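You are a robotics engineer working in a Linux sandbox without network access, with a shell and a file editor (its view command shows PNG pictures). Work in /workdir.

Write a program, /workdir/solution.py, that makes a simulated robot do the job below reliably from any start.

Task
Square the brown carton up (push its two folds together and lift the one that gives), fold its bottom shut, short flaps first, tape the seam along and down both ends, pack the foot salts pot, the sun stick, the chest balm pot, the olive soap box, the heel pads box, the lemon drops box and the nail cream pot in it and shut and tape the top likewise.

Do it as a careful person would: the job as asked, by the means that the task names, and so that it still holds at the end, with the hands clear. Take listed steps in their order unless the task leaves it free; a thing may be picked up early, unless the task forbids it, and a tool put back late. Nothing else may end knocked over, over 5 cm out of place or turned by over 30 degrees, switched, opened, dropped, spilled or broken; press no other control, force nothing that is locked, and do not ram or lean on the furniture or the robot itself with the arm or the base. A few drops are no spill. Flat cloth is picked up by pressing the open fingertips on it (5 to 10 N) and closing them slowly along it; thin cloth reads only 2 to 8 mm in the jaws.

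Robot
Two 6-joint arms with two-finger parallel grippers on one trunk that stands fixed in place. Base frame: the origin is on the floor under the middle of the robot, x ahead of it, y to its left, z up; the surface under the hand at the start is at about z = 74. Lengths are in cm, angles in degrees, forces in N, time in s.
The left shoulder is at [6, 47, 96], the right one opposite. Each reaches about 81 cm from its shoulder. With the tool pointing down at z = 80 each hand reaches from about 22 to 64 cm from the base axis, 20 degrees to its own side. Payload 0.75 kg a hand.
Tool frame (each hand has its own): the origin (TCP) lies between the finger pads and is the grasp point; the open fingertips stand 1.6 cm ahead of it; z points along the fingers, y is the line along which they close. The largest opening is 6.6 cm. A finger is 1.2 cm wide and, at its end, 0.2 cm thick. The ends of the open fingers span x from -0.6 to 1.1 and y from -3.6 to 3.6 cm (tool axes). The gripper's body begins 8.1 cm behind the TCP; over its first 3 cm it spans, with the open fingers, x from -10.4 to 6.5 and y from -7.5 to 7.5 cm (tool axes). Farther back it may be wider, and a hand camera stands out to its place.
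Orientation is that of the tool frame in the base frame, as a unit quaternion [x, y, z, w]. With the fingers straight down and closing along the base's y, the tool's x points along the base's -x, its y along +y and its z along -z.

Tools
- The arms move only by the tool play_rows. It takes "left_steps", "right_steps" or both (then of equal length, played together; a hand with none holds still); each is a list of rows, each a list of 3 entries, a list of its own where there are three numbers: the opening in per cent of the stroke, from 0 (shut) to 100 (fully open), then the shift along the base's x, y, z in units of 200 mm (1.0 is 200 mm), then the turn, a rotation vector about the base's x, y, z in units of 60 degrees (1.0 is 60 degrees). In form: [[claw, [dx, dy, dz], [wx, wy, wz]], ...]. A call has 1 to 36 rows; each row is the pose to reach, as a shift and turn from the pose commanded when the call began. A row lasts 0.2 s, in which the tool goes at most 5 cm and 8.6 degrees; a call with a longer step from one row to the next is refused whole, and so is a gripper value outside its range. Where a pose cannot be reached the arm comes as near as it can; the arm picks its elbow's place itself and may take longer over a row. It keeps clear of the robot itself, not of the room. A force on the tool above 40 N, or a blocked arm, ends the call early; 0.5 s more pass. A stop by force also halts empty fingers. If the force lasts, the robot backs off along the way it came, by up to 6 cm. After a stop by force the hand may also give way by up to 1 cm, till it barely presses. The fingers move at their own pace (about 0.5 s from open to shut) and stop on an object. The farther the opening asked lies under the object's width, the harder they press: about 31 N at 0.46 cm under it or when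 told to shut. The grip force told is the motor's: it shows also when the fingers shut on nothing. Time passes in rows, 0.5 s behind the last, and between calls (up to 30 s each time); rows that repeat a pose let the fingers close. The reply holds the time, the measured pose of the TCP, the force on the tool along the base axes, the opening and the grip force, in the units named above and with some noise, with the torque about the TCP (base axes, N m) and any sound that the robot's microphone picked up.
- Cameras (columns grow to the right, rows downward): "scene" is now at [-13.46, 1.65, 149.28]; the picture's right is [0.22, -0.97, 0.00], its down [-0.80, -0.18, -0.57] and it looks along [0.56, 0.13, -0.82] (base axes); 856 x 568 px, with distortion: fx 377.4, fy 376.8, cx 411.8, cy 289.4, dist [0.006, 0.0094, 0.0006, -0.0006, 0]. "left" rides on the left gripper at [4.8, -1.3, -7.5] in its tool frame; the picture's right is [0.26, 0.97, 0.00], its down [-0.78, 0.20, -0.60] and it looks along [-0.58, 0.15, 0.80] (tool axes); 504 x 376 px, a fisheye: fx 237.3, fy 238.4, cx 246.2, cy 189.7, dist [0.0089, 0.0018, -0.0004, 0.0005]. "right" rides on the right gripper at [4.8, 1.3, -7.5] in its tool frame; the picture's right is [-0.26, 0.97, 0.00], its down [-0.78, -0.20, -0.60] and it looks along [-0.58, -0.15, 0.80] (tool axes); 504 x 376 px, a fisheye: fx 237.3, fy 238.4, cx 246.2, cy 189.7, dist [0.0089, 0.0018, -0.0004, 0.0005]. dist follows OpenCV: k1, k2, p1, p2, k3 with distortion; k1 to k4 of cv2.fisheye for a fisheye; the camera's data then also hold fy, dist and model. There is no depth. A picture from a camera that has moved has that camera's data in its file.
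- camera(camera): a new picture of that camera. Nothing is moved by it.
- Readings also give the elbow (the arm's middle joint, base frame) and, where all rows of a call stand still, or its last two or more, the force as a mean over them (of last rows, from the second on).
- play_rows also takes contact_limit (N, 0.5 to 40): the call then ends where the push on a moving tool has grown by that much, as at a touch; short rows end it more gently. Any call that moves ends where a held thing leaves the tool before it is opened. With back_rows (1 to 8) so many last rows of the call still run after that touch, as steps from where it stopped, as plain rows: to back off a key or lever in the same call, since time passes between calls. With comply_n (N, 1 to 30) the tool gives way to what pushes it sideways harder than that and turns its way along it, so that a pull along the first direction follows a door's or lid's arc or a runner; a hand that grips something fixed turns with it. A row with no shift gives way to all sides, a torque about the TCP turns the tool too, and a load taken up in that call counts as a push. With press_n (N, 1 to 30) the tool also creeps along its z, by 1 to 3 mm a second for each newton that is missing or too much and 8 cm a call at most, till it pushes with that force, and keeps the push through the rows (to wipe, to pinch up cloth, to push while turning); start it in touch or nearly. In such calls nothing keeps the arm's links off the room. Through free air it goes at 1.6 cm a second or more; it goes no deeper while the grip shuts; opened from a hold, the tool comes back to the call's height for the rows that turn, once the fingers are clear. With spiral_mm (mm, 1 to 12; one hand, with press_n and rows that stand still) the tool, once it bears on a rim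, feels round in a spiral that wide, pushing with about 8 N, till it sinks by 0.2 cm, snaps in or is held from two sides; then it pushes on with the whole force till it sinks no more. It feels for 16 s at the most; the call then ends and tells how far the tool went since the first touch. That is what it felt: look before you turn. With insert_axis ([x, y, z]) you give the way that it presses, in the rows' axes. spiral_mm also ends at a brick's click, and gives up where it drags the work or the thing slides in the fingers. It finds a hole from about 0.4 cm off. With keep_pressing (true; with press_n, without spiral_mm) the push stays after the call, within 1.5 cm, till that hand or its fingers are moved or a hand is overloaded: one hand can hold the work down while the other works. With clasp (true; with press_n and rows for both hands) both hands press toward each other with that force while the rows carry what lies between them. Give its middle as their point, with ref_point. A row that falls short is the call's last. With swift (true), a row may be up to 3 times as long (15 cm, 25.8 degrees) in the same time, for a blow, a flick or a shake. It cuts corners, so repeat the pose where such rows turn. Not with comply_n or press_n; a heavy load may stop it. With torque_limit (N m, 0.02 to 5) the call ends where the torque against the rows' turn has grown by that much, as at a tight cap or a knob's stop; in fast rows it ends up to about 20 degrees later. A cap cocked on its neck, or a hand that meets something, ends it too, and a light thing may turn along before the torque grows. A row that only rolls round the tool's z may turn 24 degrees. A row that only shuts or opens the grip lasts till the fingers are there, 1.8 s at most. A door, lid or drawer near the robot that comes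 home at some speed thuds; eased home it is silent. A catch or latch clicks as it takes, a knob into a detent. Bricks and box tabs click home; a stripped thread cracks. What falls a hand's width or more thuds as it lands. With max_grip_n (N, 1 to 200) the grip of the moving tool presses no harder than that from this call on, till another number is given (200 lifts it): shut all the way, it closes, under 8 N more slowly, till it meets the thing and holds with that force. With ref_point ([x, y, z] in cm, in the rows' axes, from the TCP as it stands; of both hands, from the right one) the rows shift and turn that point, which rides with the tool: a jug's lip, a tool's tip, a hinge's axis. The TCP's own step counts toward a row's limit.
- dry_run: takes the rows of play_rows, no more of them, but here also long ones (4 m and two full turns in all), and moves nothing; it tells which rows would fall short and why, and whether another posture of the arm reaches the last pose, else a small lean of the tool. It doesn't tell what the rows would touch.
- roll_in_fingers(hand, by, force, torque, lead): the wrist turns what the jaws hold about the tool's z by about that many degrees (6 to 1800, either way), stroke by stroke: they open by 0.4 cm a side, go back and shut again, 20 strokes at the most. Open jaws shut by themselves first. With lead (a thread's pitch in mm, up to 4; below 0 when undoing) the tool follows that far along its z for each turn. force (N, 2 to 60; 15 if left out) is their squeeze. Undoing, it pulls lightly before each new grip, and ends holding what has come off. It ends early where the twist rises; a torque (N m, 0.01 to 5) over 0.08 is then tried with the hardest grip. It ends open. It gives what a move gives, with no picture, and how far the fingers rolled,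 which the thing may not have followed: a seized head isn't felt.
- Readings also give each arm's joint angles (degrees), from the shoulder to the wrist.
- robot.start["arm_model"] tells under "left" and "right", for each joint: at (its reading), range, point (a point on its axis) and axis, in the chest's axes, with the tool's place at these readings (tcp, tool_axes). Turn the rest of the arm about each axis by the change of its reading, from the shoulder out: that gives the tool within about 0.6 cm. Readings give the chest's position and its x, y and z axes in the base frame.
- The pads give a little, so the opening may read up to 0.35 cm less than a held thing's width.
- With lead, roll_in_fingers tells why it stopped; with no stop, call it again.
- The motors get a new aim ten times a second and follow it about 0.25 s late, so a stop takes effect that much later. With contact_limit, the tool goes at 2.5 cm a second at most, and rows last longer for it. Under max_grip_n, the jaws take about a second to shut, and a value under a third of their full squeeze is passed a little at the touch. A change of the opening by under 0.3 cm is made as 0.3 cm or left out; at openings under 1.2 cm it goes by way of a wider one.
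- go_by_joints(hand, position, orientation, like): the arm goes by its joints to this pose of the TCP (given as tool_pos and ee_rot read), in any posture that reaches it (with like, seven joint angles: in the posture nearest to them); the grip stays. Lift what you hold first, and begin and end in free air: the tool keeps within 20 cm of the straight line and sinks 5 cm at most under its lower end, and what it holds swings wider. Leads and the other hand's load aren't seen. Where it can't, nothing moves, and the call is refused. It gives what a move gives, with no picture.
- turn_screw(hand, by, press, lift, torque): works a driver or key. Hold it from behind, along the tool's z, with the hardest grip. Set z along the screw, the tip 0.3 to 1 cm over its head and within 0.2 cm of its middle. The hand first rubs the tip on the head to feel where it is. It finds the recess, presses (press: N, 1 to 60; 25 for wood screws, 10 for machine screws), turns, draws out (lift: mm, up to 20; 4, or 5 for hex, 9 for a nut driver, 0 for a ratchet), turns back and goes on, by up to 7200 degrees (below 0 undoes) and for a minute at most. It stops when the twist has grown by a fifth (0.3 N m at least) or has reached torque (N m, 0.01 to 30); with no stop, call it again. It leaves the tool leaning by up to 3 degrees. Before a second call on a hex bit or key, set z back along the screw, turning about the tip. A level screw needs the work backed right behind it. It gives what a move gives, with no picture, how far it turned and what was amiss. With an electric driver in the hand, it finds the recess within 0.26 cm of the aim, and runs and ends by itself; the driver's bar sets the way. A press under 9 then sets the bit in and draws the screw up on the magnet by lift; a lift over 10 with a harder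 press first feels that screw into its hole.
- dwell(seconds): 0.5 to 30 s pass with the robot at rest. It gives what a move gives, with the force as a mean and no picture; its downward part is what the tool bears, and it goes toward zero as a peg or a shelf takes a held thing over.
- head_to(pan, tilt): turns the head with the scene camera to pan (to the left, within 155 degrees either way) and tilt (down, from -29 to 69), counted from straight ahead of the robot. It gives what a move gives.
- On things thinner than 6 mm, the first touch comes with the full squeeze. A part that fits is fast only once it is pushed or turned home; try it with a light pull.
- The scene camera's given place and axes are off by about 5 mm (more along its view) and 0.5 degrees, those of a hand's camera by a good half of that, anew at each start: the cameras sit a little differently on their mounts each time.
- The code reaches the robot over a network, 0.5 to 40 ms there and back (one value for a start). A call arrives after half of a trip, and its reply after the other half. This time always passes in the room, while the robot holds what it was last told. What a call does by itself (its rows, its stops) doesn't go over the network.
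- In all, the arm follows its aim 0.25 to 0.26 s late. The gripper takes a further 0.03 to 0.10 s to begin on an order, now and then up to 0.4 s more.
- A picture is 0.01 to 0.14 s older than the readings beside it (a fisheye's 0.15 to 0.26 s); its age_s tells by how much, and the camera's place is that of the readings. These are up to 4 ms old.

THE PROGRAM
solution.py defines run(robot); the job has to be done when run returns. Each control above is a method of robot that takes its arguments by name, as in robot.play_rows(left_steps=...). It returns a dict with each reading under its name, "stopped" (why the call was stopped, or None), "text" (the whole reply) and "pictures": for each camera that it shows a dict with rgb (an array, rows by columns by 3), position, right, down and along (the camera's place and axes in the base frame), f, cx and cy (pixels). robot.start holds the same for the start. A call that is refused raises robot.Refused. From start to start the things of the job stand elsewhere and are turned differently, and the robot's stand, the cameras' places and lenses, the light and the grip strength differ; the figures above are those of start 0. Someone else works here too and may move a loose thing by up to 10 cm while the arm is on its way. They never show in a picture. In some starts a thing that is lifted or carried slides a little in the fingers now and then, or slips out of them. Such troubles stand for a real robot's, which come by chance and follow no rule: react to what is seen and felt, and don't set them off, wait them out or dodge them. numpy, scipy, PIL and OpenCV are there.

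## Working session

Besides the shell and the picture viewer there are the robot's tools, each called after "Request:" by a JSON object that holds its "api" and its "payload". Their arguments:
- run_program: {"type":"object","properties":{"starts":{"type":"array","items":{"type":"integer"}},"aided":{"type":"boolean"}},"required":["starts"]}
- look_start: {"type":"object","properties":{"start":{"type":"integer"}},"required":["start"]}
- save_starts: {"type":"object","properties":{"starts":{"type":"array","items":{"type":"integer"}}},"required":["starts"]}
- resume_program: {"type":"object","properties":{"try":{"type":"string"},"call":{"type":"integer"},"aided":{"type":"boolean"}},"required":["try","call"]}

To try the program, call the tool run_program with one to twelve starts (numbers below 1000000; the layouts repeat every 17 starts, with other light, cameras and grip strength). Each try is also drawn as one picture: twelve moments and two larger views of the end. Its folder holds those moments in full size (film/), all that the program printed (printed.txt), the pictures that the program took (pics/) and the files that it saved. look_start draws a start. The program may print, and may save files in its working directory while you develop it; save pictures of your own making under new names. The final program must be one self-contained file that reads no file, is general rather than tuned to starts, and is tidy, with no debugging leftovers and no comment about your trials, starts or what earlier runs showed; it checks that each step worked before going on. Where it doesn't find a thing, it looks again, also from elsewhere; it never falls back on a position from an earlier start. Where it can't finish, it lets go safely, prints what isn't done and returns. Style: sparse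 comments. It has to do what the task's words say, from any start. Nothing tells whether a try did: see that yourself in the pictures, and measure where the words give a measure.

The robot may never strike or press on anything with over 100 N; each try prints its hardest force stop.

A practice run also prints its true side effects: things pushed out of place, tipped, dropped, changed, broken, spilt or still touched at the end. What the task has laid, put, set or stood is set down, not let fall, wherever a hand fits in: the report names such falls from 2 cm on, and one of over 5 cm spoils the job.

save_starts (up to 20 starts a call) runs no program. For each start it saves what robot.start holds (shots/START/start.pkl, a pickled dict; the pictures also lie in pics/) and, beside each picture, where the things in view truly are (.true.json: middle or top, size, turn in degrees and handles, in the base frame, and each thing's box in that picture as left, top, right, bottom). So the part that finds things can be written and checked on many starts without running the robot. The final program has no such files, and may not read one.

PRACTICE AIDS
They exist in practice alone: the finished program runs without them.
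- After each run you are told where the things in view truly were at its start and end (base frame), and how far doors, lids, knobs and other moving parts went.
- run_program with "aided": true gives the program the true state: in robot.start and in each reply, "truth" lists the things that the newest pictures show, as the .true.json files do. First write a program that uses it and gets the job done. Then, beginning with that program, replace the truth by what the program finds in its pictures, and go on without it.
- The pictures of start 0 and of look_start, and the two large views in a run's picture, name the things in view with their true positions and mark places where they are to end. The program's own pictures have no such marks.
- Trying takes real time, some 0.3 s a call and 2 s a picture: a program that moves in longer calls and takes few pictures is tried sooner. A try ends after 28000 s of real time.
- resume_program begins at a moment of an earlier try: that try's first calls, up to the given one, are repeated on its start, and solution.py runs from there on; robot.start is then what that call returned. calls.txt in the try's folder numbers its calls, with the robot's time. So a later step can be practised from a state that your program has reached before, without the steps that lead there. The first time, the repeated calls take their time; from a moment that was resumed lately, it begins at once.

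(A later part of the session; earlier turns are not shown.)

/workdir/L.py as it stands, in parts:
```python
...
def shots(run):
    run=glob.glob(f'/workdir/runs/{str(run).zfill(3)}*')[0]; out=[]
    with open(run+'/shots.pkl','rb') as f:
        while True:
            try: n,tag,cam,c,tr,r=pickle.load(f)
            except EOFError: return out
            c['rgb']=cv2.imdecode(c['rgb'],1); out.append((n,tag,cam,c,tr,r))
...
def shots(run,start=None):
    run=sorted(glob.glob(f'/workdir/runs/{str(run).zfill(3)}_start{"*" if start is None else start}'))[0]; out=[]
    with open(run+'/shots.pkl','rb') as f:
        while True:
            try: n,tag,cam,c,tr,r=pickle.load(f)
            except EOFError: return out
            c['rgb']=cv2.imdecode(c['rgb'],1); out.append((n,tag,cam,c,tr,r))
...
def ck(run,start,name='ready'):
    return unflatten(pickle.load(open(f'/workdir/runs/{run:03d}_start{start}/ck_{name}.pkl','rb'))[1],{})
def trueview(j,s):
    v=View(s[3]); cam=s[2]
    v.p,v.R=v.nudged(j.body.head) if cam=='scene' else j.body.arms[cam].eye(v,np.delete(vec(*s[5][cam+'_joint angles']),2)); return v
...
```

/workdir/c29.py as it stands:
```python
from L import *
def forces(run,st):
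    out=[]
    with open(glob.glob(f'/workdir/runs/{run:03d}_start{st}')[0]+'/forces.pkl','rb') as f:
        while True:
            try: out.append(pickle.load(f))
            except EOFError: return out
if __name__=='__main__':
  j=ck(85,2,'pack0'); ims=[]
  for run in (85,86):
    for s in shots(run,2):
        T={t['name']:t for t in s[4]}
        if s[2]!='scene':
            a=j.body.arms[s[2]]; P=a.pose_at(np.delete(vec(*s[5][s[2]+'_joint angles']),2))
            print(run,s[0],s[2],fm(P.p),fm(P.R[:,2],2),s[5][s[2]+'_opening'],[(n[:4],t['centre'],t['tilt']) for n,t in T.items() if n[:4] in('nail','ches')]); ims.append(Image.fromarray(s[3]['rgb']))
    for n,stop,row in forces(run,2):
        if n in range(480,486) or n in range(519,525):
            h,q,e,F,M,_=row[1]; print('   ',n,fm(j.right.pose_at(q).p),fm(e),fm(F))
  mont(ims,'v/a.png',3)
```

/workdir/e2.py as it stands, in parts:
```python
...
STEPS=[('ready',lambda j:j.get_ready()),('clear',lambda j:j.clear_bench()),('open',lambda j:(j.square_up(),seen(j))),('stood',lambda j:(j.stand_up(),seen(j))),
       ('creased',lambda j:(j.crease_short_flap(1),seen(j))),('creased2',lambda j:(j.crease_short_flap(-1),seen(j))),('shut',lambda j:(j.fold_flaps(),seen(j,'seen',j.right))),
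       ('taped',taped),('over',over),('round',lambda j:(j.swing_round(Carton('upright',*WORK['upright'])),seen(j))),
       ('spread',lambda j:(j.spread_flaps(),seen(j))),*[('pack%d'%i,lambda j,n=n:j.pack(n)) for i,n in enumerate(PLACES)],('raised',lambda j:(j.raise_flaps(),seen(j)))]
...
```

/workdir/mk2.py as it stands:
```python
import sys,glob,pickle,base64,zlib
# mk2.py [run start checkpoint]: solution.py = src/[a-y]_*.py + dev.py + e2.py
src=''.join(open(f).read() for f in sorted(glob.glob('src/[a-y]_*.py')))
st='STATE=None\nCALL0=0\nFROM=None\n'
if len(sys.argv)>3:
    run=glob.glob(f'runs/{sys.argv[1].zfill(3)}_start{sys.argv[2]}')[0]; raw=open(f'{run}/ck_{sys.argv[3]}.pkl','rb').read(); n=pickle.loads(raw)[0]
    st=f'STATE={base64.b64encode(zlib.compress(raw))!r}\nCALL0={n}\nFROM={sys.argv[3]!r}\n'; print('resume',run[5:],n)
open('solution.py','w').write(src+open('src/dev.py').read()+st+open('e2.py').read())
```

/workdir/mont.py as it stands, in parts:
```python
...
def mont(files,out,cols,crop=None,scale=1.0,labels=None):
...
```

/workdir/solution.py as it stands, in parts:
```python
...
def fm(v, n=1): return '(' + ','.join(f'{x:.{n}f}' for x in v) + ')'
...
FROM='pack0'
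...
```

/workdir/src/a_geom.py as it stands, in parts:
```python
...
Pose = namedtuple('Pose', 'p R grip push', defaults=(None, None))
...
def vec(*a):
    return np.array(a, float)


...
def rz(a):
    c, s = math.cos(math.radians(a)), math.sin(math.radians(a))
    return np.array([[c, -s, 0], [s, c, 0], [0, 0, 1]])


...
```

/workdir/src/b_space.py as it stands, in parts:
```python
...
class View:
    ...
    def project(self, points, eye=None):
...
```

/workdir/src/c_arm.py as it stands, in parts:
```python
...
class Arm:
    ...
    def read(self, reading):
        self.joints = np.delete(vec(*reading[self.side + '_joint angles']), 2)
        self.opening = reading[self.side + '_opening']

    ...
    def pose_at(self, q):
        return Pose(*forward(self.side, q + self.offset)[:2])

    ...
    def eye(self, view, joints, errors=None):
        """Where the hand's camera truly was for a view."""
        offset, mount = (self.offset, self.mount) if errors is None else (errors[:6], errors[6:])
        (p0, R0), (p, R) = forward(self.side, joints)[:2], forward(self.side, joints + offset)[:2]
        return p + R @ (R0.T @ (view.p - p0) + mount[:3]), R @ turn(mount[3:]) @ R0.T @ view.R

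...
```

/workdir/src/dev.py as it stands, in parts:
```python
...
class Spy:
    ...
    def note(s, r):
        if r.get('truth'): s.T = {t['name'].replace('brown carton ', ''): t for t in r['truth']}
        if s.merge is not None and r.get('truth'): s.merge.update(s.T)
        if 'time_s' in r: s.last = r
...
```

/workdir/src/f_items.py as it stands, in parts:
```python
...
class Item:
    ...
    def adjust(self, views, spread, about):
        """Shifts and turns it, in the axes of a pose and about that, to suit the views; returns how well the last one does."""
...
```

Request:
{"api": "resume_program", "payload": {"try": "085_start2", "call": 497, "aided": true}}

```text
start 2: the program crashed; ended at 800 s after 36 calls; force stops 0; side effects: none; picture: runs/087_start2/film.png
truly, at the start (base frame, cm): foot salts pot middle [58.5, 2.2, 77.9], turned 83.0 degrees; brown carton inside top [33.0, 1.0, 82.7], turned -90.0 degrees; sun stick middle [53.9, -34.2, 78.8], turned -14.0 degrees; chest balm pot middle [51.5, 26.4, 77.0], turned 97.0 degrees; olive soap box middle [30.3, 26.1, 78.6], turned 143.0 degrees; heel pads box middle [57.8, -24.8, 77.2], turned -108.0 degrees; lemon drops box middle [27.2, -32.7, 77.9], turned -98.0 degrees; nail cream pot middle [37.4, 28.8, 77.4], turned -21.0 degrees; brown carton back wall middle [37.5, -14.0, 76.0], turned to 178.0 degrees (shut 90.0, open 0.0); brown carton back bottom flap middle [28.6, -14.0, 76.0], turned to 0.0 degrees (shut 90.0, open 0.0); packing board middle [37.5, -6.5, 74.4], turned -90.0 degrees; brown carton back top flap middle [46.4, -14.0, 76.0], turned to 0.0 degrees (shut 90.0, open 0.0); brown carton front bottom flap middle [28.6, 1.0, 75.1], turned to 0.0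 degrees (shut 90.0, open 0.0); brown carton left wall middle [37.5, 4.5, 75.7], turned to 2.0 degrees (shut 90.0, open 0.0); brown carton left bottom flap middle [29.0, 4.5, 75.7], turned to 0.0 degrees (shut 90.0, open 0.0); brown carton front top flap middle [46.4, 1.0, 75.1], turned to 0.0 degrees (shut 90.0, open 0.0)
truly, at the end (base frame, cm): brown carton middle [46.3, -2.0, 80.1], turned -43.0 degrees; foot salts pot middle [53.8, 32.3, 78.6], turned 47.0 degrees; brown carton inside top [41.0, -7.6, 75.7], turned -43.0 degrees; sun stick middle [50.2, -57.7, 77.9], turned -104.0 degrees; chest balm pot middle [38.2, -10.2, 77.4], turned 171.0 degrees; olive soap box middle [49.6, 45.2, 77.7], turned 180.0 degrees; heel pads box middle [26.6, -58.0, 77.5], turned 93.0 degrees; lemon drops box middle [42.8, -57.8, 77.0], turned -180.0 degrees; nail cream pot middle [28.1, 8.9, 76.9], turned 157.0 degrees; brown carton front top flap middle [48.1, 0.0, 87.9], turned to -45.8 degrees (shut 90.0, open 0.0); brown carton right top flap middle [49.3, -15.5, 88.6], turned to -0.0 degrees (shut 90.0, open 0.0); brown carton left top flap middle [33.0, -0.1, 88.6], turned to 0.0 degrees (shut 90.0, open 0.0); brown carton back top flap middle [34.1, -15.7, 87.6], turned to -51.0 degrees (shut 90.0, open 0.0); brown carton right wall middle [49.3, -15.5, 80.1], turned to 87.9 degrees (shut 90.0, open 0.0); brown carton left wall middle [33.0, -0.1, 80.1], turned to 87.9 degrees (shut 90.0, open 0.0); brown carton back wall middle [36.1, -13.6, 80.1], turned to 92.1 degrees (shut 90.0, open 0.0)
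truly, parts that move: brown carton back wall turns from 90 (shut) to 0 (open) degrees: 178 at the start, 92.1 to 178 on the way, 92.1 at the end; brown carton back bottom flap turns from 90 (shut) to 0 (open) degrees: 0 at the start, 0 to 90.2 on the way, 90.2 at the end; brown carton back top flap turns from 90 (shut) to 0 (open) degrees: 0 at the start, -51.1 to 0 on the way, -51 at the end; brown carton front bottom flap turns from 90 (shut) to 0 (open) degrees: 0 at the start, 0 to 90.2 on the way, 90.2 at the end; brown carton left wall turns from 90 (shut) to 0 (open) degrees: 2 at the start, 2 to 87.9 on the way, 87.9 at the end; brown carton left bottom flap turns from 90 (shut) to 0 (open) degrees: 0 at the start, 0 to 89.9 on the way, 89.9 at the end; brown carton front top flap turns from 90 (shut) to 0 (open) degrees: 0 at the start, -45.8 to 0 on the way, -45.8 at the end; brown carton left top flap turns from 90 (shut) to 0 (open) degrees: 0 at the start, 0 to 0 on the way, 0 at the end
503 nail True 1.29 seen (0.3,0.2,-0.4) tilt88 true (-0.2,-0.2,0.3) tilt0
507 hold nail 0.99 o3.5 (-0.8,0.1,-0.0) (0,11,-0) tilt77 true (-0.1,0.4,-1.1) tilt1
512 hold nail 0.72 o3.5 (-0.9,0.0,-0.3) (1,-14,-0) tilt14 true (-0.4,0.4,-1.1) tilt92
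523 nail True 0.82 seen (0.2,-0.8,-0.2) tilt0 true (0.9,-1.0,-0.4) tilt88
STOP 526 stopped in row 3 (right hand): the held thing left the tool; the commanded pose is now the measured one
527 hold nail 0.33 o1.8 (2.4,-0.0,0.4) (-0,34,-0) tilt34 true (3.1,-0.1,3.8) tilt88
533 carton (41.1,-7.6,48.0,0.0,-45.3,-0.5,-50.8,-3.0) 58 (40.9,-7.5,48.2) (41.1,-7.6,48.2) [41.0, -7.6, 75.7] -43.0
Traceback (most recent call last):
  File "solution.py", line 2051, in run
    for name,f in STEPS[names.index(FROM)+1 if FROM else 0:]: f(j); save(j,name)
                                                              ~^^^
  File "solution.py", line 2046, in <lambda>
    ('spread',lambda j:(j.spread_flaps(),seen(j))),*[('pack%d'%i,lambda j,n=n:j.pack(n)) for i,n in enumerate(PLACES)],('raised',lambda j:(j.raise_flaps(),seen(j)))]
                                                                              ~~~~~~^^^
  File "solution.py", line 1919, in pack
    self.put_in(item, self.packing_hold(item))
    ~~~~~~~~~~~^^^^^^^^^^^^^^^^^^^^^^^^^^^^^^^
  File "solution.py", line 1912, in put_in
    self.set_down(item, move)
    ~~~~~~~~~~~~~^^^^^^^^^^^^
  File "solution.py", line 1378, in set_down
    raise Failed(f'the {item.name} slipped')
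<run_path>.Failed: the nail cream pot slipped
```

```bash
cd /workdir && cat > c30.py <<'E'
from c29 import *
for a in ((64,2,'clear'),(80,2,'taped'),(85,2,'pack0')):
    j=ck(*a); print(a,[(i.name[:4],fm(i.centre),round(i.tilt),len(i.views)) for i in j.items])
for s in shots(64,2):
    t=[t for t in s[4] if t['name'][:4]=='nail']
    if t and s[0]>20: print(s[0],s[2][0],t[0]['centre'],t[0]['tilt'],end=' | ')
E
OMP_NUM_THREADS=1 python c30.py; grep -i -n "nail\|once\|fail" runs/064_start2/printed.txt | head; grep -n "^def run" -A12 runs/064_start2/solution.py | head -30
```

```text
(64, 2, 'clear') [('foot', '(53.4,32.6,78.7)', 0, 0), ('sun ', '(50.2,-57.6,77.9)', 0, 0), ('ches', '(32.3,35.6,77.0)', 0, 0), ('oliv', '(48.9,45.5,77.8)', 0, 0), ('heel', '(27.1,-58.7,76.9)', 88, 0), ('lemo', '(42.9,-57.8,77.0)', 0, 0), ('nail', '(42.3,35.7,77.1)', 89, 0)]
(80, 2, 'taped') [('foot', '(53.4,32.6,78.7)', 0, 0), ('sun ', '(50.2,-57.6,77.9)', 0, 0), ('ches', '(32.3,35.6,77.0)', 0, 0), ('oliv', '(48.9,45.5,77.8)', 0, 0), ('heel', '(27.1,-58.7,76.9)', 88, 0), ('lemo', '(42.9,-57.8,77.0)', 0, 0), ('nail', '(42.3,35.7,77.1)', 89, 0)]
(85, 2, 'pack0') [('foot', '(53.4,32.6,78.7)', 0, 0), ('sun ', '(50.2,-57.6,77.9)', 0, 0), ('ches', '(38.0,-10.0,77.8)', 0, 0), ('oliv', '(48.9,45.5,77.8)', 0, 0), ('heel', '(27.1,-58.7,76.9)', 88, 0), ('lemo', '(42.9,-57.8,77.0)', 0, 0), ('nail', '(42.3,35.7,77.1)', 89, 0)]
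23 l [37.4, 28.8, 77.4] 0 | 26 l [37.4, 28.8, 77.4] 0 | 29 l [37.4, 28.8, 77.4] 0 | 34 r [37.4, 28.8, 77.4] 0 | 37 r [37.4, 28.8, 77.4] 0 | 40 r [37.4, 28.8, 77.4] 0 | 43 r [37.4, 28.8, 77.4] 0 | 46 r [37.4, 28.8, 77.4] 0 | 49 r [37.4, 28.8, 77.4] 0 | 52 r [37.4, 28.8, 77.4] 0 | 59 s [37.4, 28.8, 77.4] 0 | 60 s [37.4, 28.8, 77.4] 0 | 63 l [37.4, 28.8, 77.4] 0 | 68 l [37.4, 28.8, 77.4] 0 | 75 l [37.4, 28.8, 77.4] 0 | 92 s [37.4, 28.8, 77.4] 0 | 95 r [37.4, 28.8, 77.4] 0 | 99 r [37.4, 28.8, 77.4] 0 | 113 s [37.4, 28.8, 77.4] 0 | 116 l [37.4, 28.8, 77.4] 0 | 121 l [37.4, 28.8, 77.4] 0 | 134 s [37.4, 28.8, 77.4] 0 | 137 l [37.4, 28.8, 77.4] 0 | 141 l [37.4, 28.8, 77.4] 0 | 154 s [42.6, 35.3, 77.4] 0 | 157 l [42.6, 35.3, 77.4] 0 | 161 l [42.6, 35.3, 77.4] 0 | 175 s [42.6, 35.3, 77.4] 0 | 178 r [42.6, 35.3, 77.4] 0 | 183 r [42.6, 35.3, 77.4] 0 | 196 s [42.6, 35.3, 77.4] 0 | 199 l [42.6, 35.3, 77.4] 0 | 202 l [42.6, 35.3, 77.4] 0 | 205 l [42.6, 35.3, 77.4] 0 | 210 r [42.6, 35.3, 77.4] 0 | 213 r [42.6, 35.3, 77.4] 0 | 217 r [42.6, 35.3, 77.4] 0 | 229 s [42.6, 35.3, 77.4] 0 | 10:137 190s inspect True nail (36.7,28.9,77.4) t0 err(-0.7,0.1,0.0) t0
11:144 202s take nail left w4.1 z(0.0,-0.0,-1.0) o3.74
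12:151 215s set_down nail (41.6,35.6,77.4) t0 err(-1.
29:nail (42.3,35.7,77.1) t89 err(-0.3,0.4,-0.3) t0
1334:def run(robot):
1335-    robot=Spy(robot); j=Job(robot); b=j.body; j.get_ready(); save(j,'ready')
1336-    j.clear_bench(); save(j,'clear'); print(*[terr(j,it) for it in j.items],sep='\n')
```

```bash
cd /workdir && cut -c1-110 runs/064_start2/printed.txt | sed -n 9,30p; grep -n "def plan_storing" -A24 runs/064_start2/solution.py | grep -n "lean\|quarter"; grep -n "def set_down" -A22 runs/064_start2/solution.py | grep -n "axes"
```

```text
131 183s set_down ches (31.6,35.5,77.0) t0 err(-1.
137 190s inspect True nail (36.7,28.9,77.4) t0 err(-0.7,0.1,0.0) t0
144 202s take nail left w4.1 z(0.0,-0.0,-1.0) o3.74
151 215s set_down nail (41.6,35.6,77.4) t0 err(-1.
157 222s inspect True oliv (29.6,26.2,78.7) t0 err(-0.7,0.1,0.1) t0
164 234s take oliv left w4.7 z(0.0,0.0,-1.0) o2.96
172 244s set_down oliv (49.5,45.2,77.8) t0 err(-0.
178 252s inspect True lemo (27.1,-32.9,77.9) t0 err(-0.1,-0.2,0.0) t0
186 262s take lemo right w4.0 z(-0.0,-0.0,-1.0) o3.12
193 272s set_down lemo (42.7,-57.9,77.0) t0 err(-0
202 287s inspect False heel (40.4,36.5,77.7) t86 err(-17.4,61.3,0.5) t53
213 303s inspect True heel (57.8,-24.9,77.3) t51 err(-0.0,-0.1,0.1) t53
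220 315s take heel right w2.3 z(0.1,-0.1,-1.0) o4.91
226 327s set_down heel (26.7,-58.1,77.5) t0 err(0.
foot (53.4,32.6,78.7) t0 err(-0.4,0.3,0.1) t0
sun  (50.2,-57.6,77.9) t0 err(-0.0,0.1,0.0) t0
ches (32.3,35.6,77.0) t0 err(-0.4,0.2,0.0) t0
oliv (48.9,45.5,77.8) t0 err(-0.7,0.3,0.0) t0
heel (27.1,-58.7,76.9) t88 err(0.5,-0.7,-0.6) t0
lemo (42.9,-57.8,77.0) t0 err(0.1,-0.0,0.0) t0
nail (42.3,35.7,77.1) t89 err(-0.3,0.4,-0.3) t0
11:1158-                for quarter, cost, places in ((0, 0, store), (180, .3, store), (90, 4, spare), (-90, 4, spare)):
12:1159-                    lean = wrap(pitch - quarter)
14:1161-                    if abs(lean) > 75 or any(move.worth > worth - cost for move in moves):
17:1164-                        put = self.put_at(item, hold, rz(heading) @ ry(lean) @ DOWN, place, self.floor(vec(*place, 0)))
19:1209-        item.axes = put.R @ move.hold.R.T
20:1210-        item.centre, item.views = put.p - item.axes @ move.hold.p, []
```

```bash
cd /workdir && python - <<'E'
s=open('e2.py').read()
s=s.replace("    for name,f in STEPS[","    if FROM=='pack0':\n        for it,c,y in ((j.items[4],(26.7,-58.1,77.5),93),(j.items[6],(42.3,35.6,77.4),0)): it.centre=vec(*c); it.axes=rz(y); j.note(it)\n    for name,f in STEPS[")
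open('e2.py','w').write(s)
E
python mk2.py 85 2 pack0
```

```text
resume 085_start2 497
```

Request:
{"api": "resume_program", "payload": {"try": "085_start2", "call": 497, "aided": true}}

```text
start 2: the program crashed; ended at 836 s after 61 calls; force stops 0; side effects: none; picture: runs/088_start2/film.png
truly, at the start (base frame, cm): foot salts pot middle [58.5, 2.2, 77.9], turned 83.0 degrees; brown carton inside top [33.0, 1.0, 82.7], turned -90.0 degrees; sun stick middle [53.9, -34.2, 78.8], turned -14.0 degrees; chest balm pot middle [51.5, 26.4, 77.0], turned 97.0 degrees; olive soap box middle [30.3, 26.1, 78.6], turned 143.0 degrees; heel pads box middle [57.8, -24.8, 77.2], turned -108.0 degrees; lemon drops box middle [27.2, -32.7, 77.9], turned -98.0 degrees; nail cream pot middle [37.4, 28.8, 77.4], turned -21.0 degrees; brown carton back wall middle [37.5, -14.0, 76.0], turned to 178.0 degrees (shut 90.0, open 0.0); brown carton back bottom flap middle [28.6, -14.0, 76.0], turned to 0.0 degrees (shut 90.0, open 0.0); packing board middle [37.5, -6.5, 74.4], turned -90.0 degrees; brown carton back top flap middle [46.4, -14.0, 76.0], turned to 0.0 degrees (shut 90.0, open 0.0); brown carton front bottom flap middle [28.6, 1.0, 75.1], turned to 0.0 degrees (shut 90.0, open 0.0); brown carton left wall middle [37.5, 4.5, 75.7], turned to 2.0 degrees (shut 90.0, open 0.0); brown carton left bottom flap middle [29.0, 4.5, 75.7], turned to 0.0 degrees (shut 90.0, open 0.0); brown carton front top flap middle [46.4, 1.0, 75.1], turned to 0.0 degrees (shut 90.0, open 0.0)
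truly, at the end (base frame, cm): brown carton middle [46.3, -2.0, 80.1], turned -43.0 degrees; foot salts pot middle [53.8, 32.3, 78.6], turned 47.0 degrees; brown carton inside top [41.0, -7.6, 75.7], turned -43.0 degrees; sun stick middle [50.2, -57.7, 77.9], turned -104.0 degrees; chest balm pot middle [38.2, -10.2, 77.4], turned 171.0 degrees; olive soap box middle [49.6, 45.2, 77.7], turned 180.0 degrees; heel pads box middle [26.6, -58.0, 77.5], turned 93.0 degrees; lemon drops box middle [44.1, -32.3, 77.1], turned -19.0 degrees; nail cream pot middle [43.4, -5.1, 77.8], turned -54.0 degrees; red tape gun middle [39.7, -45.6, 77.8], turned 0.0 degrees; brown carton back top flap middle [34.1, -15.7, 87.6], turned to -51.0 degrees (shut 90.0, open 0.0); brown carton right top flap middle [49.3, -15.5, 88.6], turned to -0.0 degrees (shut 90.0, open 0.0); brown carton right wall middle [49.3, -15.5, 80.1], turned to 87.9 degrees (shut 90.0, open 0.0); brown carton back wall middle [36.1, -13.6, 80.1], turned to 92.1 degrees (shut 90.0, open 0.0); brown carton right bottom flap middle [46.5, -12.9, 75.5], turned to 89.9 degrees (shut 90.0, open 0.0); brown carton back bottom flap middle [38.7, -10.8, 75.1], turned to 90.2 degrees (shut 90.0, open 0.0)
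truly, parts that move: brown carton back wall turns from 90 (shut) to 0 (open) degrees: 178 at the start, 92.1 to 178 on the way, 92.1 at the end; brown carton back bottom flap turns from 90 (shut) to 0 (open) degrees: 0 at the start, 0 to 90.2 on the way, 90.2 at the end; brown carton back top flap turns from 90 (shut) to 0 (open) degrees: 0 at the start, -51.1 to 0 on the way, -51 at the end; brown carton front bottom flap turns from 90 (shut) to 0 (open) degrees: 0 at the start, 0 to 90.2 on the way, 90.2 at the end; brown carton left wall turns from 90 (shut) to 0 (open) degrees: 2 at the start, 2 to 87.9 on the way, 87.9 at the end; brown carton left bottom flap turns from 90 (shut) to 0 (open) degrees: 0 at the start, 0 to 89.9 on the way, 89.9 at the end; brown carton front top flap turns from 90 (shut) to 0 (open) degrees: 0 at the start, -45.8 to 0 on the way, -45.8 at the end; brown carton left top flap turns from 90 (shut) to 0 (open) degrees: 0 at the start, 0 to 0 on the way, 0 at the end
503 nail True 1.44 seen (-0.1,0.3,0.1) tilt0 true (-0.1,-0.1,0.0) tilt0
507 hold nail 1.22 o3.7 (0.3,0.1,0.7) (-0,7,-3) tilt7 true (0.1,-0.2,0.3) tilt0
511 hold nail 0.85 o3.7 (0.3,0.1,0.9) (1,8,-1) tilt8 true (1.0,0.1,0.3) tilt0
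521 nail True 1.74 seen (1.2,-0.8,0.5) tilt0 true (0.4,-1.2,0.0) tilt0
525 hold nail 1.38 o3.7 (1.6,-0.1,0.3) (0,2,3) tilt3 true (1.7,-0.2,0.4) tilt1
530 carton (40.8,-7.6,48.0,0.0,-47.1,0.7,-49.5,-2.0) 58 (40.9,-7.6,48.0) (40.7,-7.6,47.9) [41.0, -7.6, 75.7] -43.0
531 hold nail 1.48 o3.7 (1.6,-0.0,0.2) (-1,1,-0) tilt2 true (1.7,0.2,0.1) tilt0
536 nail False -0.06 seen (0.6,-0.7,-0.0) tilt0 true (-1.2,0.5,-0.4) tilt0
543 lemo True 1.88 seen (-0.2,0.3,-0.4) tilt0 true (-0.3,0.3,0.0) tilt0
547 hold lemo 1.45 o3.1 (-0.0,-0.0,0.5) (-1,-4,-0) tilt4 true (0.0,0.2,-0.2) tilt0
554 hold lemo 1.42 o3.1 (-0.1,-0.0,0.8) (-1,-10,1) tilt79 true (-0.2,0.1,0.2) tilt86
Traceback (most recent call last):
  File "solution.py", line 2053, in run
    for name,f in STEPS[names.index(FROM)+1 if FROM else 0:]: f(j); save(j,name)
                                                              ~^^^
  File "solution.py", line 2046, in <lambda>
    ('spread',lambda j:(j.spread_flaps(),seen(j))),*[('pack%d'%i,lambda j,n=n:j.pack(n)) for i,n in enumerate(PLACES)],('raised',lambda j:(j.raise_flaps(),seen(j)))]
                                                                              ~~~~~~^^^
  File "solution.py", line 1919, in pack
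    self.put_in(item, self.packing_hold(item))
    ~~~~~~~~~~~^^^^^^^^^^^^^^^^^^^^^^^^^^^^^^^
  File "solution.py", line 1902, in put_in
    move = Move(0, arm, hold, self.place_in_carton(item, hold), OVER_THE_FLAPS)
                              ~~~~~~~~~~~~~~~~~~~~^^^^^^^^^^^^
  File "solution.py", line 1888, in place_in_carton
    return self.put_at(item, hold, self.carton.R @ rz(heading) @ LEANING, (self.carton.centre + self.carton.R @ (u, v, 0))[:2], 1.1)
           ~~~~~~~~~~~^^^^^^^^^^^^^^^^^^^^^^^^^^^^^^^^^^^^^^^^^^^^^^^^^^^^^^^^^^^^^^^^^^^^^^^^^^^^^^^^^^^^^^^^^^^^^^^^^^^^^^^^^^^^^^
  File "solution.py", line 1316, in put_at
    axes = R @ hold.R.T
               ^^^^^^
AttributeError: 'NoneType' object has no attribute 'R'
```

```bash
cd /workdir && cat > c30.py <<'E'
from c29 import *
j=ck(85,2,'pack0'); F={n:row for n,_,row in forces(88,2)}; ims=[]
for s in shots(88,2):
    if s[2]=='scene': continue
    T={t['name']:t for t in s[4]}; it=j.items[6 if s[0]<540 else 5]; t=T[it.name]; a=j.body.arms[s[2]]; P=a.pose_at(np.delete(vec(*s[5][s[2]+'_joint angles']),2))
    v=trueview(j,s); v.wood=j.body.wood[s[2]]; it.centre=vec(*t['centre'])+(-.3,0,0); it.axes=rz(t['yaw']); c0=it.centre
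    if t['tilt']>5 or s[0] in (530,547): continue
    im=cv2.resize(v.rgb,None,fx=2,fy=2,interpolation=cv2.INTER_CUBIC)
    for m in v.project(it.centre+it.corners@it.axes.T): cv2.circle(im,tuple(int(2*x) for x in m),2,(0,255,0),-1)
    m=(2*v.project(c0)).astype(int).clip((200,200),(808,552)); ims.append(Image.fromarray(im[m[1]-200:m[1]+200,m[0]-200:m[0]+200]))
    sc=it.adjust([v],vec(.5,.5,.5,0,0,0),Pose(c0,np.eye(3)))
    print(s[0],s[2],fm(P.p),'item in tool',fm((c0-P.p)@P.R),'fit-true',fm(it.centre-c0),'tool',fm((it.centre-c0)@P.R),round(sc,2))
for n in (520,522,523,524,542,544,545): print(n,fm(j.right.pose_at(F[n][1][1]).p),fm(F[n][1][1],0),fm(F[n][1][2]))
mont(ims,'v/a.png',4)
E
OMP_NUM_THREADS=1 python c30.py
```

```text
503 left (42.3,35.7,86.0) item in tool (-0.1,-0.3,8.6) fit-true (-0.3,0.3,0.3) tool (0.3,0.3,-0.3) 1.43
507 left (42.4,35.9,83.2) item in tool (0.1,-0.2,0.9) fit-true (-0.5,0.3,-0.2) tool (0.5,0.3,0.2) 1.12
511 left (27.9,11.1,84.9) item in tool (1.0,0.1,0.9) fit-true (-0.4,0.1,-0.3) tool (-0.4,-0.1,0.3) 0.76
521 right (25.9,7.3,86.0) item in tool (0.5,-1.1,9.6) fit-true (0.1,0.6,0.8) tool (-0.9,0.2,-0.4) 1.73
525 right (29.1,10.5,84.2) item in tool (2.2,-0.2,1.9) fit-true (-0.1,0.0,0.1) tool (-0.1,0.1,-0.1) 1.42
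531 right (43.9,-4.6,97.9) item in tool (2.3,0.2,1.6) fit-true (0.3,-0.1,-0.1) tool (-0.1,-0.2,0.2) 1.53
536 right (44.3,-4.5,97.7) item in tool (11.1,0.0,16.5) fit-true (0.3,-0.3,-0.0) tool (-0.1,-0.3,0.1) -0.11
543 right (36.7,-57.7,84.8) item in tool (1.4,-0.1,9.6) fit-true (0.2,0.0,-0.6) tool (0.3,0.0,0.5) 1.96
520 (25.9,7.3,86.0) (69,34,84,-4,33,18) (0.2,-1.9,-1.2,-0.7,0.3,0.9)
522 (29.3,11.3,80.1) (67,48,70,-2,32,15) (-0.1,-0.4,-1.1,0.0,-0.0,0.0)
523 (29.4,11.5,80.3) (67,48,70,-2,32,15) (-0.0,-0.6,-0.5,-0.4,-0.1,0.5)
524 (29.1,10.5,84.2) (67,43,71,-1,37,14) (0.1,-2.8,0.5,0.2,-0.1,-0.1)
542 (36.7,-57.7,84.8) (-36,1,152,-54,-26,32) (0.1,0.1,0.1,0.5,0.1,-0.4)
544 (42.1,-57.9,79.2) (-30,20,143,-31,-31,12) (0.6,0.1,-0.6,0.9,-0.3,-0.6)
545 (42.2,-57.9,79.1) (-30,20,143,-30,-31,12) (0.3,-0.1,-0.4,0.3,-0.3,-0.2)
```

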